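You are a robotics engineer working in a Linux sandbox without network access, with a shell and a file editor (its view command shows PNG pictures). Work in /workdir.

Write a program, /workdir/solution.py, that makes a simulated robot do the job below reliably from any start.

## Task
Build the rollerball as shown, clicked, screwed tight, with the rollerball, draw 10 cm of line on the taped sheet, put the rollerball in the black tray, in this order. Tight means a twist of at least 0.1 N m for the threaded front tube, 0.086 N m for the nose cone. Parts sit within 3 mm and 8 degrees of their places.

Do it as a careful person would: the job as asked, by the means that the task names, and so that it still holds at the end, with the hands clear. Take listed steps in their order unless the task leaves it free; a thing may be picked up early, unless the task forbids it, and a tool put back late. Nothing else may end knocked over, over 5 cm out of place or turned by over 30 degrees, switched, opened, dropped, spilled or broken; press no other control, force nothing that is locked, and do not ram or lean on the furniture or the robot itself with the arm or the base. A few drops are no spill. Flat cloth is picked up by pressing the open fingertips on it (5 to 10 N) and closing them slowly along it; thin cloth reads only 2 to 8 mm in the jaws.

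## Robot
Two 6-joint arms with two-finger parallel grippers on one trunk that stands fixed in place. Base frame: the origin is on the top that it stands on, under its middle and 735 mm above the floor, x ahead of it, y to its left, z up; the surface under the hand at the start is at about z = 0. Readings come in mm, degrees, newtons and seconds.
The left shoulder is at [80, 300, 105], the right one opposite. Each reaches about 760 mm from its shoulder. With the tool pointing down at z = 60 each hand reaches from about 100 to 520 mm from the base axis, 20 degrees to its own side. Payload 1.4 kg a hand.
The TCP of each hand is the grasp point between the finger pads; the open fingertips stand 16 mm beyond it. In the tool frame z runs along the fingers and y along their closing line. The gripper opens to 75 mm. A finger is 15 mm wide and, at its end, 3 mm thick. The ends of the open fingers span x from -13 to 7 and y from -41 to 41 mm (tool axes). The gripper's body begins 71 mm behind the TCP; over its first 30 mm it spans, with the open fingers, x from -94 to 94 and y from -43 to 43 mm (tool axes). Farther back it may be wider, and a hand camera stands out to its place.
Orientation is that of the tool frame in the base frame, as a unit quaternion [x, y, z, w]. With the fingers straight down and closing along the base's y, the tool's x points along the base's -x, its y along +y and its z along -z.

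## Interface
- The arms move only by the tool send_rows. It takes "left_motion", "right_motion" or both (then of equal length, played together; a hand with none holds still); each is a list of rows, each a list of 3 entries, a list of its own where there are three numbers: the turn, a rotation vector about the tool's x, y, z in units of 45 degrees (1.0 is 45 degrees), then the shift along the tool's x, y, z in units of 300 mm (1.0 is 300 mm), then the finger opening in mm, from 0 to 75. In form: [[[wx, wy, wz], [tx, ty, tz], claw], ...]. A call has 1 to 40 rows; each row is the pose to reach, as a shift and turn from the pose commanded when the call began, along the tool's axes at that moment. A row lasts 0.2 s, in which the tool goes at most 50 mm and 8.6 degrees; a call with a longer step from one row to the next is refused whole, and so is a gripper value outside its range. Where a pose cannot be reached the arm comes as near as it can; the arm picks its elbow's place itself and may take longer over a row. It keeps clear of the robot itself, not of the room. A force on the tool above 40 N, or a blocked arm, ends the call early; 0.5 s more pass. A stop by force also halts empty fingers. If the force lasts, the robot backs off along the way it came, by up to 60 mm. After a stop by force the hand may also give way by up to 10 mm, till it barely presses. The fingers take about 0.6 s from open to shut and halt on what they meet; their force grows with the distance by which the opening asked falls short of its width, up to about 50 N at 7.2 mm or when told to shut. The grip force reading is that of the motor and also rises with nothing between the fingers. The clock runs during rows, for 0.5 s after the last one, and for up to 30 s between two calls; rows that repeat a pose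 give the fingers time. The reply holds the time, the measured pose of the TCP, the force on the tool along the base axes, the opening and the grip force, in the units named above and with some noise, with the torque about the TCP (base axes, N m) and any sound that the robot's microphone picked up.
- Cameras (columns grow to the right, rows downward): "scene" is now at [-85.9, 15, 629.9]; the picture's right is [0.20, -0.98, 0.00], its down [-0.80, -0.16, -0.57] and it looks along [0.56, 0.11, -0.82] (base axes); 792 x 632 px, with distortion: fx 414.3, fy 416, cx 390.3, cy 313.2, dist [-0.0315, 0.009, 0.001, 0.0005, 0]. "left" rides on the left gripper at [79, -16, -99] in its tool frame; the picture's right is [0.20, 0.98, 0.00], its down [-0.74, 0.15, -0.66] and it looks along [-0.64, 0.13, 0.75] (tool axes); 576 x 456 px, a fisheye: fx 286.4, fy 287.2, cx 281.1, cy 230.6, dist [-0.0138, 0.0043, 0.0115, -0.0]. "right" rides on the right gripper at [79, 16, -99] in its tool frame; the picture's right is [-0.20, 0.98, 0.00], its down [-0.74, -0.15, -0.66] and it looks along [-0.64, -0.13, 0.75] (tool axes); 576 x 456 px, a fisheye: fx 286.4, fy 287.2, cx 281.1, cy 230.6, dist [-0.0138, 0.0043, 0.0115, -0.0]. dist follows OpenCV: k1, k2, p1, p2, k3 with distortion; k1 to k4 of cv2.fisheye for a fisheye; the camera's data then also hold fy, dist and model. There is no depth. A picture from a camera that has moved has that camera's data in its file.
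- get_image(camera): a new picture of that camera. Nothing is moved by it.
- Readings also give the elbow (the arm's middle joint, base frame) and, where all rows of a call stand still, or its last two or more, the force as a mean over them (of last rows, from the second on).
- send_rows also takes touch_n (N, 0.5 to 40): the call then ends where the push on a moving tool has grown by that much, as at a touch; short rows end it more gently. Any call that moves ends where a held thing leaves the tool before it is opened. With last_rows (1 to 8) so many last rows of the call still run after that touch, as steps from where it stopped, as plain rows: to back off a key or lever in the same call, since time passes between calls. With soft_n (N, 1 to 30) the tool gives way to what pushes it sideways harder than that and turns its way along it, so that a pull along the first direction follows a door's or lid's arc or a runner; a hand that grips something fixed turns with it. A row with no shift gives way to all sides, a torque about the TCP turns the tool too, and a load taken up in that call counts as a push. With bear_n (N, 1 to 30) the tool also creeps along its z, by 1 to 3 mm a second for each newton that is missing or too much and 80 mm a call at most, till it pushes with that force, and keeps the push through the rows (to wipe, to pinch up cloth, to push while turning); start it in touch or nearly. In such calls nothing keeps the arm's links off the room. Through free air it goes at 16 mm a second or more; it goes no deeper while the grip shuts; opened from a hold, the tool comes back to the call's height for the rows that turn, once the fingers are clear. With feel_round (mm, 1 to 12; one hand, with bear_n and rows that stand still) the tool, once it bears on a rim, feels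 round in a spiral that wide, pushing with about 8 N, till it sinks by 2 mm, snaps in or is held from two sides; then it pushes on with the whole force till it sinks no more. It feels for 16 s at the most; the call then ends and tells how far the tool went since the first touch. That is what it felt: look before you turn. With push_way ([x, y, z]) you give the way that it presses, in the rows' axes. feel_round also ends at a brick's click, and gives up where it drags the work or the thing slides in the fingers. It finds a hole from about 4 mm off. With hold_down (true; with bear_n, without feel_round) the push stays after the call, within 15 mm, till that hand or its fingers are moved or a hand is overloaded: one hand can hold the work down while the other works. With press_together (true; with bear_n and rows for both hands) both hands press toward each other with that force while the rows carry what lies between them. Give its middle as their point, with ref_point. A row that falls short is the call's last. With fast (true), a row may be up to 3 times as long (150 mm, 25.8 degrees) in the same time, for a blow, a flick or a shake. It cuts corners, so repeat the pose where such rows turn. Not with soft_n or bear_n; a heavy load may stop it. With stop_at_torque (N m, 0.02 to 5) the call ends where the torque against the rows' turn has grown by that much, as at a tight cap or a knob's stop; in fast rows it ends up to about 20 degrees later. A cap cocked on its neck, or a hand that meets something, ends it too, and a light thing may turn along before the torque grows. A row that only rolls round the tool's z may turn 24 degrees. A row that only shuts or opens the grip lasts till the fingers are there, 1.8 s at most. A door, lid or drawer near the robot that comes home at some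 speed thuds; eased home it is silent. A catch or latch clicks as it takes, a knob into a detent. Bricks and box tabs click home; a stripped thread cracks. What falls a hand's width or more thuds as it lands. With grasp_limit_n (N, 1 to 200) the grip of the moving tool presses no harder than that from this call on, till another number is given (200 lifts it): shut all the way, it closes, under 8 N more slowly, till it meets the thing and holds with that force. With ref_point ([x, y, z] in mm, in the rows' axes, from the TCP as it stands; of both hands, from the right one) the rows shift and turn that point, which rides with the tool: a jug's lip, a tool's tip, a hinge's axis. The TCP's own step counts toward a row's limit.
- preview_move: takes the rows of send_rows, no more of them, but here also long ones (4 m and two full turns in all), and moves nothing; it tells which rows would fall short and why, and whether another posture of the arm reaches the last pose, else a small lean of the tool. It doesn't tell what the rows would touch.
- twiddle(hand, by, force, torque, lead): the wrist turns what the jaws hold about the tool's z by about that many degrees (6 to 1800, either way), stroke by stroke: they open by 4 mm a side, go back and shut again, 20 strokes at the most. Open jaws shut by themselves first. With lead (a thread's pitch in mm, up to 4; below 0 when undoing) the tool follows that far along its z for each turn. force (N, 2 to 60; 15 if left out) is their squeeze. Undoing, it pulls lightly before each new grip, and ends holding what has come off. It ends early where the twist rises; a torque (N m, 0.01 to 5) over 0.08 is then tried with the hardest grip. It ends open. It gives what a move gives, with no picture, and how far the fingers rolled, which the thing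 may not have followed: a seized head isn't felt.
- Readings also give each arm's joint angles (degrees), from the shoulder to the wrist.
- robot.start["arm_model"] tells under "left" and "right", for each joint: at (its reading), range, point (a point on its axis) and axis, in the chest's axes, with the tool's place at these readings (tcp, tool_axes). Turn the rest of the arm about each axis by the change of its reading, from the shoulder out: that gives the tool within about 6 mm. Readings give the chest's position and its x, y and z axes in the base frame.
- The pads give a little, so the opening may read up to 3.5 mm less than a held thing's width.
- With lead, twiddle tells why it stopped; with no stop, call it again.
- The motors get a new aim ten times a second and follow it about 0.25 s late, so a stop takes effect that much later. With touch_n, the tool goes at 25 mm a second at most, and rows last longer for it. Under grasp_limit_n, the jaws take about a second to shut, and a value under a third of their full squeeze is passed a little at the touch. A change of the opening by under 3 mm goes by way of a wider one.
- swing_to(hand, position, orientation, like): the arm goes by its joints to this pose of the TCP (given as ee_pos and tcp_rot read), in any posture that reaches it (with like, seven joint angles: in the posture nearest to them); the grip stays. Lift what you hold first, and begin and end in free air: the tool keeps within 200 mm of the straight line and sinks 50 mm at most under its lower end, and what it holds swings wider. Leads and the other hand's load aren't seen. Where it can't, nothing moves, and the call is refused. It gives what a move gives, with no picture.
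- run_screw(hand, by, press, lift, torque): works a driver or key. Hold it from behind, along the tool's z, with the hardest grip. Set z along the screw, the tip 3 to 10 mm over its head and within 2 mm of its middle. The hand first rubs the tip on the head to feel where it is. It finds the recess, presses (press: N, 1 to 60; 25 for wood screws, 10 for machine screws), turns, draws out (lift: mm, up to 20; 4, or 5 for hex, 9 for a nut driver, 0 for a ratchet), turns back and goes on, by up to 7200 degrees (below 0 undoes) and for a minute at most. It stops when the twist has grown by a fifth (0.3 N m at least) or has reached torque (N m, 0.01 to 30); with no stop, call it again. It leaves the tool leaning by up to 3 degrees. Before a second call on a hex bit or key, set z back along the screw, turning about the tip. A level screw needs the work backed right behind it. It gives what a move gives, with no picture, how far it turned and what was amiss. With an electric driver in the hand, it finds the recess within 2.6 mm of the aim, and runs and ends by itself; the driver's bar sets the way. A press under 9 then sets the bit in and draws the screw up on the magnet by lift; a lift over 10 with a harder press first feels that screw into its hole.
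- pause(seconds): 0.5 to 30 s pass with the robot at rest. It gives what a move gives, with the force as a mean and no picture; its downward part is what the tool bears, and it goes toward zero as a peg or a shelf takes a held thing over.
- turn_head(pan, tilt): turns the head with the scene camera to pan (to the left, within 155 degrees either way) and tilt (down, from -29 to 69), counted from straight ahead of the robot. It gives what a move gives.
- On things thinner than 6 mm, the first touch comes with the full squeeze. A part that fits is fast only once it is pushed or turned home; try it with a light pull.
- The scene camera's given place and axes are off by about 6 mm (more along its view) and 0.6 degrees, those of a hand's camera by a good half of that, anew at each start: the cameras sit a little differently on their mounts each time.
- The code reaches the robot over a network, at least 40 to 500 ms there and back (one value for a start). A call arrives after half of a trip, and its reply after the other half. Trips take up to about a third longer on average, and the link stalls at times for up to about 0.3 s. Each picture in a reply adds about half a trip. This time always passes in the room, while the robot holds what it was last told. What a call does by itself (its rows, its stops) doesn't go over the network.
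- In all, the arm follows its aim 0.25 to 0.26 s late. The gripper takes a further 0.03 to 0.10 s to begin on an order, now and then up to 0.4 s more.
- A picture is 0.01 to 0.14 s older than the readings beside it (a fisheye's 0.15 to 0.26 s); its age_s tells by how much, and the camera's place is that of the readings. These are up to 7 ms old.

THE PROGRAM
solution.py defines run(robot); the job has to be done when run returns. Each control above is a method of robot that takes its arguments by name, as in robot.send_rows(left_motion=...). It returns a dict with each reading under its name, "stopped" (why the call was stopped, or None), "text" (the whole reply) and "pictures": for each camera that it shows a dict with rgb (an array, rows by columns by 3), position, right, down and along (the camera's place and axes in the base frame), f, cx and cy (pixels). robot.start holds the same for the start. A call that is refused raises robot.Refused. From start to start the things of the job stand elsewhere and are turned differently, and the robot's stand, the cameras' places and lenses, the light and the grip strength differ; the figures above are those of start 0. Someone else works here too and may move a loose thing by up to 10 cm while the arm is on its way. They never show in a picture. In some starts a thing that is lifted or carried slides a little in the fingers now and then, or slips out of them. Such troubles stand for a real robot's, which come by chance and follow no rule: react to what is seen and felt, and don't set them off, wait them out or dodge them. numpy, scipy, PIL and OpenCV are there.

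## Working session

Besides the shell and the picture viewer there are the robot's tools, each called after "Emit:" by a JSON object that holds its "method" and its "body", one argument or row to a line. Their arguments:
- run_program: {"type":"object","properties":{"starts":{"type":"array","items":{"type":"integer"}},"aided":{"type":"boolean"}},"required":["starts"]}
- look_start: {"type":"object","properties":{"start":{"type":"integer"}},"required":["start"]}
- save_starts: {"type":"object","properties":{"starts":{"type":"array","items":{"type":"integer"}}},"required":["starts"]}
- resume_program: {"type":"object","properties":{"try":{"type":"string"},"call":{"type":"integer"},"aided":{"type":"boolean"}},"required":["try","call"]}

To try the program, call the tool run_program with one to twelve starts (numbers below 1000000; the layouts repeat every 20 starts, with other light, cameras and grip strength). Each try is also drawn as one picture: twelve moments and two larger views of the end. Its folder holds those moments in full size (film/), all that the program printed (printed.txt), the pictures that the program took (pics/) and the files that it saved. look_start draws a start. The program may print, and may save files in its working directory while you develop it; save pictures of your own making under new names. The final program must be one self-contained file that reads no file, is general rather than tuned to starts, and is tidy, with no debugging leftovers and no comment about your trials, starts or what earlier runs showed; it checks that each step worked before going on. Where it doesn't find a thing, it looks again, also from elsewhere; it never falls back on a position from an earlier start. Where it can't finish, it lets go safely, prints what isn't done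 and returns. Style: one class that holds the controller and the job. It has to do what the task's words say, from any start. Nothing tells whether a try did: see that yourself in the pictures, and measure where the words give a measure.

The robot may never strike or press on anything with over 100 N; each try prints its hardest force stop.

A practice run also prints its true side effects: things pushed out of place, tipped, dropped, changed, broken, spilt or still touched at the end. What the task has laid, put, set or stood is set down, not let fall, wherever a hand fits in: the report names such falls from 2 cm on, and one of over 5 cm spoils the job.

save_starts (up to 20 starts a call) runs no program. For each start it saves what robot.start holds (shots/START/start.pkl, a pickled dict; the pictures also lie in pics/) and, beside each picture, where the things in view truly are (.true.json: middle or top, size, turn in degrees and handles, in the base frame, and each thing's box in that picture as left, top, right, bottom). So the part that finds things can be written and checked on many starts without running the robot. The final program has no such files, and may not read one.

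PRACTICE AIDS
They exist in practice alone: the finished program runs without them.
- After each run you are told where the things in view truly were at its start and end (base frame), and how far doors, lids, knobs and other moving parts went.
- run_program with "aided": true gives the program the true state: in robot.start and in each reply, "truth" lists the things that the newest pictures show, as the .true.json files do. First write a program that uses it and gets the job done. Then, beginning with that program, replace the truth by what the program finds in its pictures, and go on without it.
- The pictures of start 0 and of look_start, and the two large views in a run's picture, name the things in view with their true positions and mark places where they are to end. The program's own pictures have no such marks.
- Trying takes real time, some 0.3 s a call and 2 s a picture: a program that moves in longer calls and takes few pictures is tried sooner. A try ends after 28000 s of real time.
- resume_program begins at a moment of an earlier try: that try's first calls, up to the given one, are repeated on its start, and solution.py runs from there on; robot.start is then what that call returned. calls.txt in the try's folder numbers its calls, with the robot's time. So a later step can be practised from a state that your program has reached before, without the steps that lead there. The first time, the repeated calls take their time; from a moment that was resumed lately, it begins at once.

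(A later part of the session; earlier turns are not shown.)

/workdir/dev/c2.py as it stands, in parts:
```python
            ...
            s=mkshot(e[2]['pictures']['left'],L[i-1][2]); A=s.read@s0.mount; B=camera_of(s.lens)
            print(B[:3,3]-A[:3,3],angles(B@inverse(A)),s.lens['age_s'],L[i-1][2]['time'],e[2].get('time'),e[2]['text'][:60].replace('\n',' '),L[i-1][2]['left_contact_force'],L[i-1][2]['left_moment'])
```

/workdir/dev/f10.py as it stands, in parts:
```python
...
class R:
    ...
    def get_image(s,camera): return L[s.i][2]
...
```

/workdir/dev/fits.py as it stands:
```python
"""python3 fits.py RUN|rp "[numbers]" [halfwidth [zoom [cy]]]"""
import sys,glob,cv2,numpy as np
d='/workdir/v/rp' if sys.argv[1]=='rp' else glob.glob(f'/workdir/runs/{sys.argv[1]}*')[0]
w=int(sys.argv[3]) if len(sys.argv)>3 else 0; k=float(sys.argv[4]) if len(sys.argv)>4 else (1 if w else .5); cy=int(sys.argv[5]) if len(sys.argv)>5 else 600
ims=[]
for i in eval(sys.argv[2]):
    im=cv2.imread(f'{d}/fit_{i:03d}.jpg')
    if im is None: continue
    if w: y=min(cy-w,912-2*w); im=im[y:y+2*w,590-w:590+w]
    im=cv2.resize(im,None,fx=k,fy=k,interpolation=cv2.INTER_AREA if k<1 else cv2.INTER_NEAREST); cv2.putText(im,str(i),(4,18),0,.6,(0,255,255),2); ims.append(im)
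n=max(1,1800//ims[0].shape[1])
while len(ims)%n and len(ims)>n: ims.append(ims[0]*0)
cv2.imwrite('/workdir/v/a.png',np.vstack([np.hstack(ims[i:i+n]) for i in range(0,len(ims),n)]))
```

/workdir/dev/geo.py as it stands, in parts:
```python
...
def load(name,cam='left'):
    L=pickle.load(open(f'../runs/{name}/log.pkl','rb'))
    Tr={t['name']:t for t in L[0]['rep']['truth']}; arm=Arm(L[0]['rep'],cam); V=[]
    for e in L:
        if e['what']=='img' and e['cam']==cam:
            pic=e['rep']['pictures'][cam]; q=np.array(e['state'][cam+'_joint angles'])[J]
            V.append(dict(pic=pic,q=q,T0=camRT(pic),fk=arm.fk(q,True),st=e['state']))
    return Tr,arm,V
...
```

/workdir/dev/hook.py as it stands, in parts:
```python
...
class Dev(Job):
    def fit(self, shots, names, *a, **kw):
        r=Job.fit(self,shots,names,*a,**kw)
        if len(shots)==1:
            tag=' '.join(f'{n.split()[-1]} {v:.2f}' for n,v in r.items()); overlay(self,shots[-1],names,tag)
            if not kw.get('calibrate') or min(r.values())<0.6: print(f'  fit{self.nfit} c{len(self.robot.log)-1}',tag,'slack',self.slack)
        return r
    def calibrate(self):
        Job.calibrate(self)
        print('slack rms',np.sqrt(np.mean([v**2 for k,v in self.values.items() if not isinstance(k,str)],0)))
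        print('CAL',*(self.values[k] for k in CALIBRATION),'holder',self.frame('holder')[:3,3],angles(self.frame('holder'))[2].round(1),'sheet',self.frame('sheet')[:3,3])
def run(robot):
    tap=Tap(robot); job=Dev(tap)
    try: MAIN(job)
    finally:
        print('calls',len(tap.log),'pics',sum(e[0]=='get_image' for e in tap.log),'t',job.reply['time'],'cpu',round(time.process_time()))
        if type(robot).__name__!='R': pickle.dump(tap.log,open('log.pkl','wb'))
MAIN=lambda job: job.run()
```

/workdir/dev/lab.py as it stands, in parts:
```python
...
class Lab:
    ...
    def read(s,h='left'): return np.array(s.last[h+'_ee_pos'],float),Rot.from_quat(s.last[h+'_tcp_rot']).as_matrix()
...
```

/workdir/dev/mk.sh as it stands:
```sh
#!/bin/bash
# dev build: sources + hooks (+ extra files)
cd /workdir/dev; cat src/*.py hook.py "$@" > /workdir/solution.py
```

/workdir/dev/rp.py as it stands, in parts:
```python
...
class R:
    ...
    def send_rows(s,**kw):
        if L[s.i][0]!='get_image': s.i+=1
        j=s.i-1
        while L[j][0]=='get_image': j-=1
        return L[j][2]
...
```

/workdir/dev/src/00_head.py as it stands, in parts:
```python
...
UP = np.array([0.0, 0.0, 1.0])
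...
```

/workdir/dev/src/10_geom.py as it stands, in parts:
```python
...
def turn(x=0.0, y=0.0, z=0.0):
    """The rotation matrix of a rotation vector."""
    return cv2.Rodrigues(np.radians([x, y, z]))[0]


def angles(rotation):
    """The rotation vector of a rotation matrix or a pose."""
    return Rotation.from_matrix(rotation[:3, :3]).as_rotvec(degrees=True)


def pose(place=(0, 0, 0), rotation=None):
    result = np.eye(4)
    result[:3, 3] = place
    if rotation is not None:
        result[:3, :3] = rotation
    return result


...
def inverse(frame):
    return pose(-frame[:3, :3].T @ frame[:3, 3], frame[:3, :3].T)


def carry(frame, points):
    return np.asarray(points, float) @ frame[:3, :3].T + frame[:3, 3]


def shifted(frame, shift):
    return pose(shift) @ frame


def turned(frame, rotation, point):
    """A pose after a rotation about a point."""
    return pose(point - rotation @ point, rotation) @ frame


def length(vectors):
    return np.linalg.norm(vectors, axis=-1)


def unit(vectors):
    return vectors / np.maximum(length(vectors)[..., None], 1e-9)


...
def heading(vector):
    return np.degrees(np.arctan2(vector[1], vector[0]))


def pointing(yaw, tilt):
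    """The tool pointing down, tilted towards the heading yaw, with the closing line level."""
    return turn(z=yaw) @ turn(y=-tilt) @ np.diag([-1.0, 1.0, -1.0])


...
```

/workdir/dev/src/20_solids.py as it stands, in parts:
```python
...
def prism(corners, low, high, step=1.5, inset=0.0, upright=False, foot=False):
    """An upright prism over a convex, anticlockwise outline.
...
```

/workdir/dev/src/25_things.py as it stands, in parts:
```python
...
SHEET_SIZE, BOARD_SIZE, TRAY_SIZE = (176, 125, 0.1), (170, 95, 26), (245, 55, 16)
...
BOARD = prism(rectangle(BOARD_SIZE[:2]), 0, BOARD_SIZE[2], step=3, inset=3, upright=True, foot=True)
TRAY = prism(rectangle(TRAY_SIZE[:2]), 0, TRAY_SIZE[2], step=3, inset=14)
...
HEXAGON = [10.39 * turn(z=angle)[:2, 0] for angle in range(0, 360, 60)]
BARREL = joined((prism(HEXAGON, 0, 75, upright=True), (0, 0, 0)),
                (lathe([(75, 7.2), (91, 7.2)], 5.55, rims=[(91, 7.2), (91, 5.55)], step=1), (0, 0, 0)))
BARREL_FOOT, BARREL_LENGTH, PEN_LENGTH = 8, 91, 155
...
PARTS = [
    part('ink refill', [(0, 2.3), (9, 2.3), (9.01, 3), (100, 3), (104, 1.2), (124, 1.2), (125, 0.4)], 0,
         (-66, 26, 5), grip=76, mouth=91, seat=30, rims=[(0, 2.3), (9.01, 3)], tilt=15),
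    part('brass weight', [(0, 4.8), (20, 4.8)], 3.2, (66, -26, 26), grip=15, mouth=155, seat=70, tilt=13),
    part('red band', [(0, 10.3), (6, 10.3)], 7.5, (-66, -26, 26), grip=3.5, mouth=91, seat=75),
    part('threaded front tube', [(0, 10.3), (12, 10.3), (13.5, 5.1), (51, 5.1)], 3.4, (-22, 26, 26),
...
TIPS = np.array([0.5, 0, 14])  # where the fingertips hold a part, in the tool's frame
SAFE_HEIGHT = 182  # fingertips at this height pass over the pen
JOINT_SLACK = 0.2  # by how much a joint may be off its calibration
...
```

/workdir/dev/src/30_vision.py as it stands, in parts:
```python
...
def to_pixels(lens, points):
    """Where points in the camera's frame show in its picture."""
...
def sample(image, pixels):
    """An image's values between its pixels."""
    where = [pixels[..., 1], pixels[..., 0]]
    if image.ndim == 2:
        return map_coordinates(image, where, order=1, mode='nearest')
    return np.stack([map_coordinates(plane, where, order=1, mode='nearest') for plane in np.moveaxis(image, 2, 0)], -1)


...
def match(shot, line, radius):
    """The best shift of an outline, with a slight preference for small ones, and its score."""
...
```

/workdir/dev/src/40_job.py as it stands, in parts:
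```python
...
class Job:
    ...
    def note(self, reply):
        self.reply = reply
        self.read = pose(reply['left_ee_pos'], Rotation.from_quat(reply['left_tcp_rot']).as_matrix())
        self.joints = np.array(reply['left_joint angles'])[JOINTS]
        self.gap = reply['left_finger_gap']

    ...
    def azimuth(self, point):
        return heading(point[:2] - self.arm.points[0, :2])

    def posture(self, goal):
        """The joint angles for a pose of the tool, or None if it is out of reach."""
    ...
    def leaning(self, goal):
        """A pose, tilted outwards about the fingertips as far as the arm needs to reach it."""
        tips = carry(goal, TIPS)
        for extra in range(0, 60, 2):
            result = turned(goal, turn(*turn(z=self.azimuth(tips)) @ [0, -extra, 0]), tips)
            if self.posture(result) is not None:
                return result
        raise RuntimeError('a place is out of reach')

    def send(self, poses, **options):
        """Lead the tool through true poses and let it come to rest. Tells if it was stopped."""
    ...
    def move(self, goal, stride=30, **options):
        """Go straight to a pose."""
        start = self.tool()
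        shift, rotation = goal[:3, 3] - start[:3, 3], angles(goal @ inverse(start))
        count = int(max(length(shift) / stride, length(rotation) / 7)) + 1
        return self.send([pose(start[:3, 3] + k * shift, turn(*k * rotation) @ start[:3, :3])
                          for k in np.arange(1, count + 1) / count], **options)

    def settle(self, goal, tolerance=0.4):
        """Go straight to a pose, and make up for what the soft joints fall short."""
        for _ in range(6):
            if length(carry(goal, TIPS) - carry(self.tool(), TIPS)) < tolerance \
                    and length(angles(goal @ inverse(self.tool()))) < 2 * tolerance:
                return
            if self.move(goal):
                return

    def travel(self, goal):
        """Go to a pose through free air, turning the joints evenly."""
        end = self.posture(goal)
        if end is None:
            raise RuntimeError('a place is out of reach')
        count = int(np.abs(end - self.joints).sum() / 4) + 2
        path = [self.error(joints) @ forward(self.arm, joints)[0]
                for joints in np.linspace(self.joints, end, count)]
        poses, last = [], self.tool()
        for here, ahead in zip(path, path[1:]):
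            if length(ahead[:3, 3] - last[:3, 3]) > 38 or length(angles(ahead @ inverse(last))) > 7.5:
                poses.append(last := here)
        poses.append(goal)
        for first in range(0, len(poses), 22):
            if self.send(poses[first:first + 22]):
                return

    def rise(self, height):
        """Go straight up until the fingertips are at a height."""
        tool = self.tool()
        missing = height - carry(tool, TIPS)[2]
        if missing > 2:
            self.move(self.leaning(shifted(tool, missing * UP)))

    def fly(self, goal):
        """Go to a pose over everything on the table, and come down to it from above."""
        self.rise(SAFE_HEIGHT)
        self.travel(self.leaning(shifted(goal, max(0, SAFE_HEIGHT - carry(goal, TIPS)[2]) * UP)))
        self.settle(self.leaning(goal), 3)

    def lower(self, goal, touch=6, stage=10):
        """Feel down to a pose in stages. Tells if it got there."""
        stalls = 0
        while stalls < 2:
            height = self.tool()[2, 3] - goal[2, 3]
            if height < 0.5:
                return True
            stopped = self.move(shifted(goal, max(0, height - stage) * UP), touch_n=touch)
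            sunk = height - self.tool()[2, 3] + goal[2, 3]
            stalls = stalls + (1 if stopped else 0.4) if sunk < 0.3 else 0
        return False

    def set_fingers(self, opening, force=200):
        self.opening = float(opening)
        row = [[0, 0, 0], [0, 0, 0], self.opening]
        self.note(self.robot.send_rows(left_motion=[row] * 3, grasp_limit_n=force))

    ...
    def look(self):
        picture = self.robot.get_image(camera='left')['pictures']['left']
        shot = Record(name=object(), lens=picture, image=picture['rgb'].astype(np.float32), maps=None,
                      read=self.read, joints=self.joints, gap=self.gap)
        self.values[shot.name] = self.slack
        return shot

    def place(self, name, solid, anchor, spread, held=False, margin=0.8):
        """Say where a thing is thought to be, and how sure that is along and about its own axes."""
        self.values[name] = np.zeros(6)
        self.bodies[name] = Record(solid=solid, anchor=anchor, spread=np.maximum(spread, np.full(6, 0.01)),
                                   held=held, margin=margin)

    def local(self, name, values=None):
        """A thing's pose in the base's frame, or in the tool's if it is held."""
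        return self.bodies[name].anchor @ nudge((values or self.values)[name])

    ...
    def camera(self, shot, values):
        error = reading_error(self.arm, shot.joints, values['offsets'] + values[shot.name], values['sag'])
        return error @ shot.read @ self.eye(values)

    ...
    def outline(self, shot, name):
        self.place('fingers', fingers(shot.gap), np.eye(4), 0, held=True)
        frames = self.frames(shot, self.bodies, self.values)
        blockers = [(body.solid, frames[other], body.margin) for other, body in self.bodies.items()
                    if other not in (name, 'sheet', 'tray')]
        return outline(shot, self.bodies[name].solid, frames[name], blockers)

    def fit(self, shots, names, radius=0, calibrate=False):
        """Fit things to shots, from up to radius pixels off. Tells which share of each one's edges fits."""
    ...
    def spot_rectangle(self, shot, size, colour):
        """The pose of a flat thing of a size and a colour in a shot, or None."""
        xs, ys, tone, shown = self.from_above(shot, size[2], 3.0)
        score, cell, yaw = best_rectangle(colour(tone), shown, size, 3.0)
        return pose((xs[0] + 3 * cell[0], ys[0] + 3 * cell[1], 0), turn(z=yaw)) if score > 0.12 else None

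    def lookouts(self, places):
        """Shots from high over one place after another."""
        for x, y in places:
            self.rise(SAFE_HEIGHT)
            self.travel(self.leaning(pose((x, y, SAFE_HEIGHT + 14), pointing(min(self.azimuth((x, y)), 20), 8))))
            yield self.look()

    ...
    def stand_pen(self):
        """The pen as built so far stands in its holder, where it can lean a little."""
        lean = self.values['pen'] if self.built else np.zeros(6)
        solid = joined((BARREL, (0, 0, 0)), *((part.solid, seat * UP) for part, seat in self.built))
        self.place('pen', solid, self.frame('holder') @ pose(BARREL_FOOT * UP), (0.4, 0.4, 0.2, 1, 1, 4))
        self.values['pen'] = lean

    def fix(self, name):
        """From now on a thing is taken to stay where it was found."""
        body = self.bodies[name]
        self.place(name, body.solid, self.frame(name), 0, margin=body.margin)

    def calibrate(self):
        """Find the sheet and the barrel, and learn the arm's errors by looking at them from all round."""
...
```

```bash
cd /workdir/dev; python3 - <<'E'
s=open('src/40_job.py').read()
a=s.index("    def settle("); b=s.index("    def travel(")
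s=s[:a]+'''    def settle(self, goal, tolerance=0.7):
        """Go straight to a pose, and make up for what the soft joints fall short."""
        for _ in range(5):
            off = carry(goal, TIPS) - carry(self.tool(), TIPS)
            if max(length(off[:2]), abs(off[2]) / 1.5, length(angles(goal @ inverse(self.tool()))) / 2) < tolerance:
                return
            if self.move(goal):
                return

'''+s[b:]
open('src/40_job.py','w').write(s)
E
cat > src/42_parts.py <<'E'
    # ------------------------------------------------------------ the parts

    def set_out(self, board, parts):
        """Take parts to stand at their places on the board."""
        for part in parts:
            self.place(part.name, part.solid, board @ pose(part.place), (1.5, 1.5, 0.2, 0.5, 0.5, 0))

    def find_board(self):
        """Find the board, and by the parts on it which way round it lies."""
        around = np.array([(30, 170), (100, 170), (-40, 170), (60, 60), (-60, 60)])
        for shot in self.lookouts(self.frame('holder')[:2, 3] + around):
            frame = self.spot_rectangle(shot, BOARD_SIZE, lambda tone: np.clip(tone.warm, 0, 0.5))
            if frame is None:
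                continue
            self.place('board', BOARD, shifted(frame, self.table * UP), (20, 20, 2, 0.4, 0.4, 6))
            if self.fit([shot], ['board'], radius=14)['board'] < 0.4:
                continue
            ways = [self.frame('board') @ pose(rotation=turn(z=yaw)) for yaw in (0, 180)]
            scores = []
            for way in ways:
                self.set_out(way, PARTS)
                scores.append(sum(match(shot, self.outline(shot, part.name), 3)[1] for part in PARTS))
            self.place('board', BOARD, ways[np.argmax(scores)], 0)
            self.set_out(self.frame('board'), PARTS)
            return
        raise RuntimeError('the board with the parts was not found')

    def sight(self, part):
        """Measure where a part stands from close by. Tells if it is there."""
        shot = self.look()
        self.place('board', BOARD, self.frame('board'), (4, 4, 2, 0.4, 0.4, 1.5))
        self.fit([shot], ['board'], radius=14)
        self.fix('board')
        self.set_out(self.frame('board'), [part])
        if self.fit([shot], ['board', part.name], radius=5)[part.name] < 0.4:
            raise RuntimeError('part not there')

    def grasp_pose(self, part, yaw):
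        frame = self.frame(part.name)
        return pose(carry(frame, part.grip * UP), pointing(yaw, part.tilt)) @ pose(-TIPS)

    def pick(self, part):
        yaw = min(self.azimuth(self.frame(part.name)[:3, 3]), 0)
        self.opening = 2 * part.radius + 16
        self.fly(shifted(self.grasp_pose(part, yaw), (part.height - part.grip + 15) * UP))
        self.sight(part)
        self.move(shifted(self.grasp_pose(part, yaw), 4 * UP))
        self.sight(part)
        self.settle(shifted(self.grasp_pose(part, yaw), 3 * UP))
        self.move(self.grasp_pose(part, yaw))
        self.set_fingers(0)
        self.take(part)
        self.move(shifted(self.tool(), 25 * UP), stride=10)
        self.rise(SAFE_HEIGHT)

    def take(self, part):
        """The fingers have shut on a part, which centres it between them."""
        held = inverse(self.tool()) @ self.frame(part.name)
        pitch = np.degrees(np.arctan2(-held[0, 2], -held[2, 2]))
        grip = carry(held, part.grip * UP) * [1, 0, 1]
        self.place(part.name, part.solid, pose(grip, turn(y=180 + pitch)) @ pose(-part.grip * UP),
                   (1, 0.3, 0.7, 0.7, 2, 0), held=True)

    def carrying(self, part, along, point, yaw, lean=0):
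        """The tool's pose that brings a spot on a held part's axis to a point, leaning towards yaw."""
        return pose(point, turn(z=yaw) @ turn(y=lean)) @ pose(-along * UP) @ inverse(self.local(part.name))

    def pen_top(self):
        return max([BARREL_LENGTH] + [seat + part.height for part, seat in self.built])

    def over_pen(self, part, height, yaw):
        """The tool's pose that holds a part upright with its lower end on the pen's axis."""
        on_pen = min(height, self.pen_top())
        return self.carrying(part, 0, carry(self.frame('pen'), on_pen * UP) + (height - on_pen) * UP, yaw)

    def aim(self, part, height, yaw):
        for _ in range(4):
            self.settle(self.over_pen(part, height, yaw))
            shares = self.fit([self.look()], ['sheet', 'holder', 'pen', part.name], radius=6)
            if shares[part.name] < 0.4 or self.gap < 2:
                raise RuntimeError('part not in hand')
            off = carry(inverse(self.frame('pen')), self.frame(part.name)[:3, 3])
            if length(off[:2]) < 0.8:
                return True
        return False

    def put_on(self, part):
        yaw, top = self.azimuth(self.frame('pen')[:3, 3]), self.pen_top()
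        self.travel(self.leaning(self.over_pen(part, top + 12, yaw)))
        self.aim(part, top + 4, yaw)
        if part.mouth < top:
            self.lower(self.over_pen(part, part.mouth + 5, yaw), stage=30)
            self.aim(part, part.mouth + 3, yaw)
        stop = part.seat + part.turns if part.radius > 5.55 or part.height > 100 else BARREL_LENGTH - part.grip + 3.5
        self.lower(self.over_pen(part, stop - 2, yaw))
        self.fit([self.look()], ['sheet', 'holder', 'pen', part.name], radius=6)
        got = carry(inverse(self.frame('pen')), self.frame(part.name)[:3, 3])
        print('  down', part.name, got - stop * UP, self.values[part.name], self.gap)
        if got[2] > stop + 2:
            raise RuntimeError('not seated')
        self.set_fingers(2 * part.radius + 14)
        self.place(part.name, part.solid, self.frame('pen') @ pose((part.seat + part.turns) * UP), 0)

    def twist(self, angle, step, lead=0.0, **options):
        """Turn the hand clockwise about the upright through the fingertips. Tells if it was stopped."""
        tool, count = self.tool(), int(angle / step) + 1
        tips = carry(tool, TIPS[2] * UP)
        return self.send([shifted(turned(tool, turn(z=-part), tips), -lead * part / 360 * UP)
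                          for part in np.linspace(0, angle, count + 1)[1:]], **options)

    def regrip(self, part, height, force):
        """Let go of a part on the pen, turn the wrist back and take hold of it again."""
        self.set_fingers(2 * part.radius + 14)
        back = (self.joints[5] - 100) * 1.1
        rows = [[[0, 0, angle / 45], [0, 0, 0], self.opening]
                for angle in np.linspace(0, back, int(abs(back) / 23) + 2)[1:]]
        self.note(self.robot.send_rows(left_motion=rows))
        point = carry(self.frame('holder'), (BARREL_FOOT + height + part.grip) * UP)
        self.settle(self.leaning(pose(point, pointing(heading(self.tool()[:3, 1]) - 90, 0)) @ pose(-TIPS[2] * UP)), 1)
        self.set_fingers(0, force)

    def screw(self, part):
        done = 0
        point = carry(self.frame('holder'), (BARREL_FOOT + part.seat + part.turns + part.grip) * UP)
        self.move(self.leaning(pose(point, pointing(heading(self.tool()[:3, 1]) - 90, 0)) @ pose(-TIPS[2] * UP)))
        while done < 360 * part.turns + 720:
            self.regrip(part, part.seat + max(part.turns - done / 360, 0), 25)
            before = heading(self.tool()[:3, 1])
            stopped = self.twist(225, 8, lead=1, stop_at_torque=0.1)
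            done += (before - heading(self.tool()[:3, 1]) + 20) % 360 - 20
            if stopped:
                break
        self.regrip(part, part.seat, 200)
        twists = []
        for _ in range(30):
            self.twist(6, 8)
            twists.append(self.reply['left_moment'][2])
            if np.mean(twists[-2:]) > 0.21:
                break
        print('  tight', round(done), twists)
        self.set_fingers(2 * part.radius + 14)

    def mount_part(self, part):
        self.pick(part)
        self.put_on(part)
        if part.turns:
            self.screw(part)
        del self.bodies[part.name]
        self.built.append((part, part.seat))
        self.stand_pen()

E
cat > src/44_pen.py <<'E'
    # ------------------------------------------------------------ the finished pen

    def reachable(self, plans):
        """The first plan, a list of poses of the tool, that the arm can follow."""
        for plan in plans:
            if all(self.posture(goal) is not None for goal in plan):
                return plan
        raise RuntimeError('a place is out of reach')

    def pull_pen(self, pen):
        """Take the pen from the side by two flats of its barrel and lift it out of the holder."""
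        point, flats = carry(self.frame('pen'), pen.grip * UP), heading(self.frame('pen')[:3, 0])
        yaws = sorted((flats + 30) % 60 - 30 + np.array([0, -60, 60]), key=lambda yaw: abs(yaw - self.azimuth(point) - 25))
        high, near, grasp, out = self.reachable(
            [pose(point + turn(z=yaw) @ [-back, 0, up], pointing(yaw, 55)) @ pose(-PADS)
             for back, up in ((50, 100), (50, 15), (0, 0), (0, 55))] for yaw in yaws)
        self.opening = 45.0
        self.rise(SAFE_HEIGHT)
        self.travel(high)
        self.move(near)
        self.settle(grasp, 1)
        self.fit([self.look()], ['holder', 'pen'], radius=8)
        self.set_fingers(0)
        self.take(pen)
        self.move(out, stride=10)

    def lay_pen(self, pen):
        """Lay the pen down on the sheet."""
        self.fit([self.look()], ['pen'], radius=8)
        print('  pen held', self.values['pen'], self.gap)
        point = self.frame('sheet')[:3, 3] + [10, 15, 0]
        hover, down = self.reachable(
            [self.carrying(pen, pen.grip, point + height * UP, self.azimuth(point) - side, 90) for height in (60, 6)]
            for side in (90, 95, 85, 100, 80))
        self.travel(hover)
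        self.move(shifted(down, 14 * UP))
        self.lower(down, touch=4)
        lying = self.frame('pen')
        self.set_fingers(32)
        self.place('pen', pen.solid, lying, (1, 5, 3, 3, 0.5, 20))

    def take_lying_pen(self, pen):
        def grasp(tilt, lift):
            frame = self.frame('pen')
            point = carry(frame, pen.grip * UP) * [1, 1, 0] + (self.table + pen.radius + 1 + lift) * UP
            return pose(point, pointing(heading(frame[:3, 2]), tilt)) @ pose(-PADS)

        self.move(grasp(-30, 4))
        self.move(grasp(30, 4))
        self.fit([self.look()], ['sheet', 'pen'], radius=10)
        print('  pen lying', self.values['pen'], self.frame('pen')[:3, 3])
        self.settle(grasp(30, 3), 1)
        self.move(grasp(30, 0))
        self.set_fingers(0)
        self.take(pen)
        self.move(shifted(self.tool(), 90 * UP))
        self.fit([self.look()], ['pen'], radius=8)
        print('  pen held', self.values['pen'], self.gap)

    def draw(self, pen, side):
        """Draw a line along the sheet. Tells where it begins and ends."""
        sheet = self.frame('sheet')
        along = sheet[:3, 0] * np.sign(sheet[0, 0])
        start, end = (sheet[:3, 3] + way * STROKE / 2 * along + side * np.cross(UP, along) for way in (-1, 1))
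        hover, first, last = self.reachable(
            [self.carrying(pen, PEN_LENGTH, point, self.azimuth(sheet[:3, 3]) - turned_by, lean)
             for point in (start + 35 * UP, start, end)]
            for lean in (172, 165, 158) for turned_by in (105, 112, 98))
        self.travel(hover)
        self.settle(shifted(first, 8 * UP), 1.5)
        self.move(shifted(first, -8 * UP), stride=3, touch_n=2)
        tool = self.tool()
        print('  touch', carry(self.frame('pen'), PEN_LENGTH * UP) - start, self.reply['left_contact_force'])
        self.send([shifted(tool, (end - start) * k) for k in np.linspace(0, 1, 26)[1:]],
                  bear_n=3, push_way=(self.read[:3, :3].T @ -UP).tolist())
        print('  drawn', carry(self.frame('pen'), PEN_LENGTH * UP) - end, self.reply['left_contact_force'])
        self.move(shifted(self.tool(), 30 * UP))
        return start, end

    def line_length(self, start, end):
        """How much of a line shows between two points of the sheet."""
        middle = (start + end) / 2
        self.travel(self.leaning(pose(middle + (10, 0, 120), pointing(self.azimuth(middle) - 30, 8))))
        shot = self.look()
        self.fit([shot], ['sheet', 'pen'], radius=8)
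        along = unit(end - start)
        grid = (middle + np.arange(-80, 80, 0.5)[:, None, None] * along
                + np.arange(-9, 9, 0.25)[:, None] * np.cross(UP, along))
        strip = sample(shot.image, to_pixels(shot.lens, carry(inverse(self.camera(shot, self.values)), grid))).mean(2)
        cv2.imwrite('strip.png', strip.T)
        strip = strip.reshape(-1, 4, strip.shape[1]).mean(1)
        ink = np.median(strip, 1) - strip.min(1)
        print('  ink', ink.round().astype(int).tolist())
        return 2 * (ink > 8).sum()

    def find_tray(self):
        around = np.array([(120, 0), (120, -110), (110, 80), (50, -60)])
        for shot in self.lookouts(self.frame('holder')[:2, 3] + around):
            frame = self.spot_rectangle(shot, (*TRAY_SIZE[:2], 8), lambda tone: np.clip(-tone.light, 0, 0.8))
            if frame is not None:
                self.place('tray', TRAY, shifted(frame, self.table * UP), (20, 20, 1.5, 0.3, 0.3, 5))
                if self.fit([shot], ['tray'], radius=12)['tray'] > 0.4:
                    return
        raise RuntimeError('the black tray was not found')

    def put_away(self, pen):
        self.find_tray()
        tray = self.frame('tray')
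        yaw = heading(tray[:3, 0] * -np.sign(tray[1, 0]))
        print('  tray', tray[:3, 3], yaw)
        hover, down = self.reachable(
            [self.carrying(pen, PEN_LENGTH / 2, tray[:3, 3] + height * UP, way, 90) for height in (55, 10)]
            for way in (yaw, yaw + 180))
        self.travel(hover)
        self.fit([self.look()], ['tray', 'pen'], radius=8)
        self.settle(shifted(down, 14 * UP), 1.5)
        self.lower(down, touch=4)
        print('  in tray', carry(self.frame('pen'), pen.grip * UP))
        self.set_fingers(30)
        del self.bodies['pen']
        self.move(self.leaning(shifted(self.tool(), 80 * UP)))
        self.look()

E
cat > src/49_run.py <<'E'
    def run(self):
        self.calibrate()
        self.find_board()
        for part in PARTS:
            self.mount_part(part)
        pen = Record(name='pen', solid=self.bodies['pen'].solid, grip=54, radius=10.4, height=PEN_LENGTH)
        self.pull_pen(pen)
        self.lay_pen(pen)
        self.take_lying_pen(pen)
        print('line', self.line_length(*self.draw(pen, 0)))
        self.put_away(pen)


def run(robot):
    Job(robot).run()
E
sed -i "s/^SAFE_HEIGHT = 182/PADS = np.array([0, 0, 8.0])  # where the pads hold the pen\nSTROKE = 122\nSAFE_HEIGHT = 182/" src/25_things.py
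python3 - <<'E'
s=open('hook.py').read()
s=s.replace("""            if not kw.get('calibrate') or min(r.values())<0.6: print(""","""            if min(r.values())<0.45: print(""")
s=s.replace("""    try: MAIN(job)
""","""    try: MAIN(job)
    except RuntimeError as e:
        print('GAVE UP c',len(tap.log),e,traceback.extract_tb(e.__traceback__)[-2].name,'gap',job.gap)
        if type(robot).__name__!='R':
            tap.get_image(camera='scene')
            if job.gap<2 or 'there' in str(e):
                job.opening=75.; b=job.frame('holder')[:2,3]
                for s in job.lookouts(b+[(20,170),(20,60),(90,100),(-50,100)]): pass
""")
open('hook.py','w').write(s)
E
./mk.sh
```

```text
(no output)
```

Emit:
{"method": "run_program", "body": {
  "starts": [17],
  "aided": true
}}

```text
start 17: the program ran to its end; ended at 669 s after 384 calls; force stops 0; side effects: none; picture: runs/026_start17/film.png
truly, at the start (base frame, mm): brass balance weight middle [296.0, 263.0, 36.0], turned -88.0 degrees; red band middle [292.0, 395.0, 29.0], turned -88.0 degrees; black grip sleeve middle [347.0, 309.0, 39.0], turned -88.0 degrees; white ring middle [294.0, 351.0, 29.0], turned -88.0 degrees; ink refill middle [344.0, 397.0, 68.0], turned -88.0 degrees; threaded front tube middle [346.0, 353.0, 52.0], turned -88.0 degrees; nose cone middle [295.0, 307.0, 39.0], turned -88.0 degrees; rollerball middle [270.0, 160.0, 54.0], turned -90.0 degrees; taped sheet middle [290.0, 25.0, 0.0], its own corners [[202.0, 87.0, 0.0], [202.0, -37.0, 0.0], [378.0, -37.0, 0.0], [378.0, 87.0, 0.0]], 100% lying open; tray top [425.0, 72.0, 4.0], turned -83.0 degrees; square water flask middle [420.0, -330.0, 31.0], turned -90.0 degrees; flask cap middle [420.0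, -260.0, 8.0], turned -90.0 degrees; pen parts board middle [320.0, 330.0, 18.0], turned -88.0 degrees; mixing dish middle [420.0, -410.0, 9.0], turned -90.0 degrees; paint caddy middle [275.0, -340.0, 14.0], turned -90.0 degrees; medium blue brush middle [323.0, -152.0, 18.0], turned -90.0 degrees
truly, at the end (base frame, mm): red band middle [423.0, 55.0, 15.0], turned -173.0 degrees; black grip sleeve middle [427.0, 27.0, 14.0], turned -173.0 degrees; white ring middle [429.0, 11.0, 14.0], turned -173.0 degrees; threaded front tube middle [427.0, 27.0, 14.0], turned -173.0 degrees; nose cone middle [431.0, -4.0, 14.0], turned -173.0 degrees; rollerball middle [419.0, 88.0, 14.0], turned -173.0 degrees; taped sheet middle [290.0, 25.0, 0.0], its own corners [[202.0, 87.0, 0.0], [202.0, -37.0, 0.0], [378.0, -37.0, 0.0], [378.0, 87.0, 0.0]], 100% lying open; tray top [426.0, 72.0, 4.0], turned -83.0 degrees; black tray middle [426.0, 72.0, 8.0], turned -83.0 degrees; square water flask middle [420.0, -330.0, 31.0], turned -90.0 degrees; flask cap middle [420.0, -260.0, 8.0], turned -90.0 degrees; mixing dish middle [420.0, -410.0, 9.0], turned -90.0 degrees; paint caddy middle [275.0, -340.0, 14.0], turned -90.0 degrees; medium blue brush middle [323.0, -152.0, 18.0], turned -90.0 degrees; thick black brush middle [323.0, -80.0, 19.0], turned -90.0 degrees; thin red brush middle [323.0, -116.0, 17.0], turned -90.0 degrees
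slack rms [0.18 0.17 0.17 0.25 0.18 0.13]
CAL [ 0.    0.31 -0.55 -0.57  0.41 -1.34] [-0.04  0.2   0.24] [ 2.24  0.7   0.39  0.12 -0.07 -0.15] holder [274.16 161.73   0.12] 0.9 sheet [296.36  27.41   0.23]
  down ink refill [ 0.55 -0.41 -1.32] [-0.04 -0.    0.07  0.02 -0.    0.  ] 4.6
  down brass weight [ 0.63 -0.15  0.35] [ 0.   -0.03 -0.02  0.09 -0.1   0.  ] 8.4
  down red band [ 0.33 -0.58 -1.12] [ 0.07  0.04  0.11  0.18  2.67 -0.  ] 19.4
  down threaded front tube [ 0.48 -0.14 -0.34] [-0.41  0.02  0.32  0.11  0.69 -0.  ] 19.7
  tight 1455 [0.14, 0.21, 0.2, 0.27]
  down black grip sleeve [ 0.36 -0.35 -1.  ] [ 0.87  0.15  0.12 -0.31  0.25  0.  ] 18.4
  down white ring [ 0.12 -0.45 -1.56] [-0.09  0.02 -0.05 -0.16  1.18  0.  ] 16.5
  down nose cone [-0.38 -1.07 -2.  ] [-0.27 -0.51 -0.88  0.34  0.36  0.  ] 16.5
  tight 1457 [0.15, 0.16, 0.14, 0.22, 0.2]
  pen held [ 0.78 -0.49 -0.33 -0.81 -0.2  -0.  ] 18.6
  fit70 c353 sheet 0.54 pen 0.44 slack [-0.14  0.19 -0.02 -0.34  0.06 -0.05]
  pen lying [ 0.16  3.2   0.18  2.51 -0.18 10.27] [348.79  77.9   13.97]
  fit71 c358 pen 0.37 slack [0. 0. 0. 0. 0. 0.]
  pen held [-0.82  0.15  0.17 -0.11 -0.4  -0.  ] 19.2
  touch [ 8.49  5.5  17.89] [1.2, 3.0, 1.1]
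  drawn [4.78 8.34 7.91] [-2.4, 1.7, 3.6]
  fit72 c369 sheet 1.00 pen 0.31 slack [-0.16  0.08 -0.03 -0.15  0.35 -0.33]
[ WARN:0@1172.914] global loadsave.cpp:1063 imwrite_ Unsupported depth image for selected encoder is fallbacked to CV_8U.
  ink [1, 2, 1, 53, 97, 72, 93, 84, 83, 87, 77, 74, 87, 81, 73, 88, 83, 78, 78, 87, 92, 86, 76, 86, 84, 90, 93, 80, 81, 86, 78, 77, 81, 83, 82, 79, 70, 78, 67, 59, 58, 64, 61, 63, 56, 68, 64, 63, 63, 69, 70, 71, 65, 21, 5, 10, 11, 11, 10, 11, 11, 9, 10, 8, 8, 7, 7, 9, 8, 10, 12, 10, 9, 12, 11, 8, 6, 3, 3, 4]
line 134
  tray [424.65  80.88   0.13] -81.44730861627738
  fit74 c374 tray 0.78 pen 0.31 slack [-0.   -0.13 -0.11 -0.04 -0.04 -0.  ]
  in tray [423.16 101.49  23.76]
calls 385 pics 60 t 668.1 cpu 44
```

```bash
cd /workdir/dev; python3 fits.py 026 "[68,69,70,71,72,73,74]" 0 0.5; python3 - <<'E'
import pickle,numpy as np
L=pickle.load(open('/workdir/runs/026_start17/log.pkl','rb'))
for i in range(332,len(L)):
    n,kw,r=L[i]
    if n=='send_rows': print(i,len(kw['left_motion']),r['left_ee_pos'],'F',r['left_contact_force'],'gap',r['left_finger_gap'],[k for k in kw if k!='left_motion'],(r['stopped'] or '')[:40], [l[:90] for l in r['text'].split('\n') if 'reach' in l or 'heard' in l])
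    else: print(i,n,[(t['name'],t['centre'],t['tilt'],t['yaw']) for t in r['truth'] if t['name'] in('rollerball','nose cone')])
E
```

```text
332 2 [264.3, 160.0, 64.6] F [0.8, -1.0, -0.6] gap 45.4 []  []
333 2 [266.0, 162.6, 65.4] F [0.8, -1.6, 0.1] gap 45.4 []  []
334 2 [265.9, 161.6, 64.9] F [-0.9, 1.0, 0.3] gap 45.4 []  []
335 get_image [('nose cone', [270.0, 160.0, 145.0], 0, -161.0), ('rollerball', [270.0, 160.0, 54.0], 0, -93.0)]
336 3 [265.8, 159.8, 65.4] F [-0.3, 2.1, 0.3] gap 18.6 ['grasp_limit_n']  []
337 7 [263.0, 159.7, 120.5] F [1.1, 0.4, -1.8] gap 18.6 []  []
338 get_image [('nose cone', [266.0, 159.0, 200.0], 0, -160.0), ('rollerball', [266.0, 159.0, 108.0], 0, -92.0)]
339 23 [299.7, 55.9, 82.0] F [0.0, 2.0, -0.4] gap 18.6 []  []
340 3 [300.9, 44.4, 68.5] F [-1.3, 2.8, -1.0] gap 18.6 []  []
341 3 [300.7, 43.4, 29.7] F [0.1, -0.6, 0.5] gap 18.6 []  []
342 2 [300.7, 43.1, 20.7] F [-0.5, 2.5, 0.4] gap 18.6 ['touch_n'] stopped in row 2 (left hand): the force  []
343 2 [301.2, 42.6, 22.2] F [-1.4, 3.4, 0.6] gap 18.6 ['touch_n'] stopped in row 2 (left hand): the force  []
344 2 [301.3, 42.6, 21.0] F [-0.8, 1.4, -0.1] gap 18.6 ['touch_n'] stopped in row 2 (left hand): the force  []
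345 2 [301.3, 42.6, 20.7] F [-0.4, 0.9, -0.5] gap 18.6 ['touch_n'] stopped in row 2 (left hand): the force  []
346 2 [301.8, 43.3, 21.7] F [-1.0, 1.7, -0.2] gap 18.6 ['touch_n'] stopped in row 2 (left hand): the force  []
347 2 [301.6, 43.6, 20.8] F [-0.5, 1.4, 0.7] gap 18.6 ['touch_n'] stopped in row 2 (left hand): the force  []
348 2 [301.8, 44.0, 20.7] F [0.2, -2.0, 0.2] gap 18.6 ['touch_n'] stopped in row 2 (left hand): the force  []
349 2 [301.6, 43.9, 20.7] F [-0.2, -1.7, -0.2] gap 18.6 ['touch_n'] stopped in row 2 (left hand): the force  []
350 3 [301.5, 44.1, 20.9] F [1.1, 0.2, 0.4] gap 32.7 ['grasp_limit_n']  []
351 2 [301.4, 43.6, 22.0] F [-0.2, -1.6, -0.1] gap 32.7 []  []
352 10 [307.5, 46.9, 24.8] F [-1.9, 0.5, -0.1] gap 32.7 []  []
353 get_image [('nose cone', [231.0, -19.0, 10.0], 90, 126.0), ('rollerball', [306.0, 34.0, 10.0], 90, 125.0)]
354 2 [305.8, 46.8, 23.4] F [-1.6, 1.3, 0.7] gap 32.7 []  []
355 2 [305.0, 46.3, 20.9] F [-1.8, 2.4, 0.3] gap 32.7 []  []
356 3 [304.9, 45.9, 20.3] F [-4.2, 3.4, -0.3] gap 19.2 ['grasp_limit_n']  []
357 5 [306.6, 46.1, 109.6] F [-1.1, 1.2, -1.7] gap 19.2 []  []
358 get_image [('nose cone', [228.0, -29.0, 99.0], 90, 133.0), ('rollerball', [297.0, 32.0, 99.0], 90, 131.0)]
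359 16 [240.6, 34.2, 138.5] F [0.7, 0.9, -0.9] gap 19.2 []  []
360 2 [246.0, 33.3, 123.9] F [-0.1, 1.1, 6.1] gap 18.9 []  []
361 2 [246.9, 35.8, 120.6] F [1.5, 0.2, 9.8] gap 18.4 []  []
362 2 [249.1, 36.8, 119.2] F [2.5, -0.6, 10.3] gap 18.4 []  []
363 2 [246.4, 35.8, 119.0] F [3.7, 2.2, 10.2] gap 18.1 []  []
364 2 [244.8, 36.2, 118.8] F [6.5, 3.4, 14.9] gap 18.1 []  []
365 9 [246.5, 37.0, 122.6] F [1.2, 3.0, 1.1] gap 18.1 ['touch_n'] stopped in row 2 (left hand): the force  []
366 26 [365.8, 39.5, 111.8] F [-2.4, 1.7, 3.6] gap 17.3 ['bear_n', 'push_way']  []
367 3 [367.2, 38.4, 137.0] F [-0.4, -0.3, -1.3] gap 17.3 []  []
368 16 [302.0, 28.8, 122.3] F [1.2, -1.3, 0.2] gap 17.3 []  []
369 get_image [('nose cone', [319.0, -77.0, 110.0], 90, -171.0), ('rollerball', [304.0, 14.0, 110.0], 90, -171.0)]
370 4 [300.4, 31.4, 195.3] F [-0.3, 0.2, -1.3] gap 17.3 []  []
371 10 [388.6, 158.9, 197.8] F [-2.0, 0.0, -3.0] gap 17.3 []  []
372 get_image [('nose cone', [484.0, 115.0, 196.0], 86, -125.0), ('rollerball', [400.0, 153.0, 189.0], 86, -114.0)]
373 11 [417.2, 106.0, 59.6] F [0.1, -0.2, -1.2] gap 17.3 []  []
374 get_image [('nose cone', [431.0, 6.0, 87.0], 69, 146.0), ('rollerball', [421.0, 91.0, 54.0], 69, -173.0)]
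375 3 [416.7, 106.7, 32.5] F [0.2, 0.5, 14.8] gap 17.3 []  []
376 2 [418.1, 104.6, 28.2] F [-2.6, 1.8, 15.6] gap 17.3 []  []
377 2 [418.6, 103.8, 26.1] F [-3.5, 0.2, 16.6] gap 17.3 []  []
378 2 [418.4, 103.9, 26.1] F [-2.1, 1.0, 16.0] gap 17.3 []  []
379 2 [418.9, 104.7, 25.5] F [0.7, -1.4, 16.0] gap 17.3 []  []
380 2 [419.5, 102.8, 26.2] F [-4.0, 0.8, -0.1] gap 17.3 ['touch_n'] stopped in row 1 (left hand): the force  []
381 2 [418.4, 104.6, 26.0] F [-4.0, 1.1, -1.8] gap 17.3 ['touch_n'] stopped in row 1 (left hand): the force  []
382 3 [419.3, 104.6, 26.6] F [-2.9, -0.1, -0.4] gap 30.2 ['grasp_limit_n']  []
383 4 [419.8, 105.3, 104.4] F [-0.4, -0.4, -1.8] gap 30.2 []  []
384 get_image [('nose cone', [431.0, -4.0, 14.0], 90, -173.0), ('rollerball', [419.0, 88.0, 14.0], 90, -173.0)]
```

View /workdir/v/a.png

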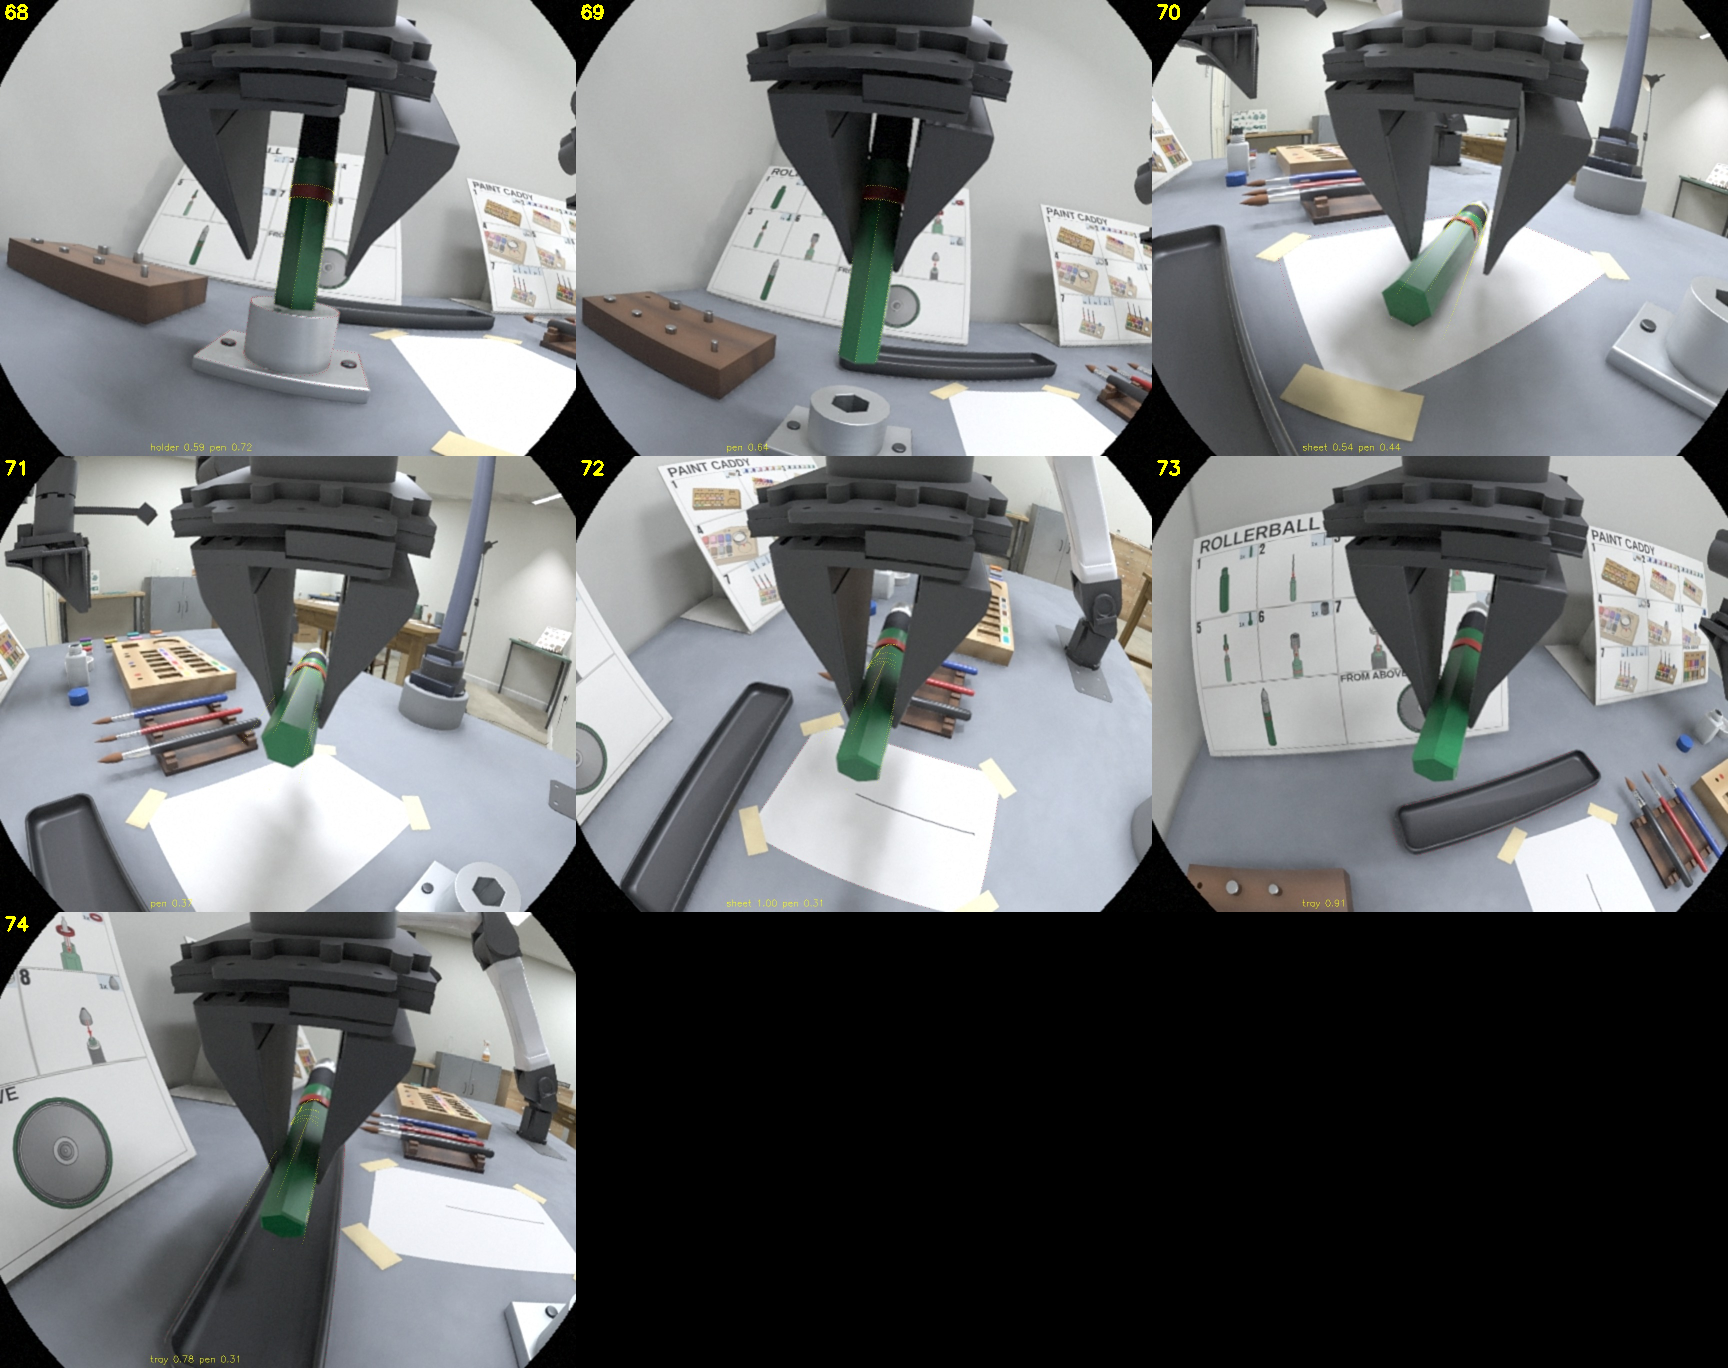

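```bash
cd /workdir/dev; python3 - <<'E'
s=open('src/40_job.py').read()
a=s.index("    def lower("); b=s.index("    def set_fingers(")
s=s[:a]+'''    def lower(self, goal, touch=6, stage=12):
        """Feel down to a pose in stages. Tells if it got there."""
        lowest, stalls = np.inf, 0
        while stalls < 2:
            height = self.tool()[2, 3] - goal[2, 3]
            if height < 0.7:
                return True
            stopped = self.move(shifted(goal, max(0, height - stage) * UP), touch_n=touch)
            height = self.tool()[2, 3] - goal[2, 3]
            stalls = stalls + (1 if stopped else 0.5) if height > lowest - 0.5 else int(stopped)
            lowest = min(lowest, height)
        return False

'''+s[b:]
open('src/40_job.py','w').write(s)
s=open('src/25_things.py').read()
s=s.replace("prism(HEXAGON, 0, 75, upright=True)","prism(HEXAGON, 0, 75, upright=True, foot=True)")
open('src/25_things.py','w').write(s)
s=open('src/44_pen.py').read()
s=s.replace('''        self.place('pen', pen.solid, lying, (1, 5, 3, 3, 0.5, 20))
''','''        level = pose(carry(lying, pen.grip * UP) * [1, 1, 0] + (self.table + 10) * UP,
                     turn(z=heading(lying[:3, 2])) @ turn(y=90))
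        self.place('pen', pen.solid, level @ pose(-pen.grip * UP), (1, 8, 8, 5, 0.5, 20))
        self.look()
        self.move(shifted(self.tool(), 25 * UP))
''')
s=s.replace('''        self.move(grasp(-30, 4))
        self.move(grasp(30, 4))
        self.fit([self.look()], ['sheet', 'pen'], radius=10)
''','''        self.opening = 55.0
        self.move(grasp(0, 60))
        self.fit([self.look()], ['sheet', 'pen'], radius=25)
        print('  pen lying', self.values['pen'], self.frame('pen')[:3, 3])
        self.opening = 40.0
        self.move(grasp(30, 25))
        self.move(grasp(30, 4))
        self.fit([self.look()], ['sheet', 'pen'], radius=5)
''')
s=s.replace('''        self.settle(shifted(first, 8 * UP), 1.5)
        self.move(shifted(first, -8 * UP), stride=3, touch_n=2)
''','''        self.lower(shifted(first, -15 * UP), touch=3, stage=25)
''')
s=s.replace('''        self.settle(shifted(down, 14 * UP), 1.5)
        self.lower(down, touch=4)''','''        self.lower(down, touch=4, stage=20)''')
s=s.replace('''        self.move(shifted(down, 14 * UP))
        self.lower(down, touch=4)''','''        self.lower(down, touch=4, stage=30)''')
s=s.replace("        cv2.imwrite('strip.png', strip.T)\n","").replace("        print('  ink', ink.round().astype(int).tolist())\n","").replace("ink > 8","ink > 25")
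open('src/44_pen.py','w').write(s)
s=open('src/42_parts.py').read()
s=s.replace("        print('  down', part.name, got - stop * UP, self.values[part.name], self.gap)\n","        print(' ', part.name[-5:], (got - stop * UP).round(1), self.values[part.name].round(1), self.gap)\n")
open('src/42_parts.py','w').write(s)
s=open('hook.py').read()
s=s.replace("""        print('CAL',""","""        if 0: print('CAL',""")
s=s.replace("""    try: MAIN(job)
""","""    t0=time.time(); out=sys.stdout; sys.stdout=open('out.txt','w') if type(robot).__name__!='R' else out
    try: MAIN(job)
""")
s=s.replace("""        print('calls',""","""        print('calls',""").replace("""'cpu',round(time.process_time()))
""","""'cpu',round(time.process_time()),'real',round(time.time()-t0))
        if sys.stdout is not out:
            sys.stdout.close(); sys.stdout=out; print(*[l[:150] for l in open('out.txt').read().split('\\n') if l.startswith(('GAVE','calls','line','NOTE'))],sep='\\n')
""")
open('hook.py','w').write(s)
E
./mk.sh
```

```text
(no output)
```

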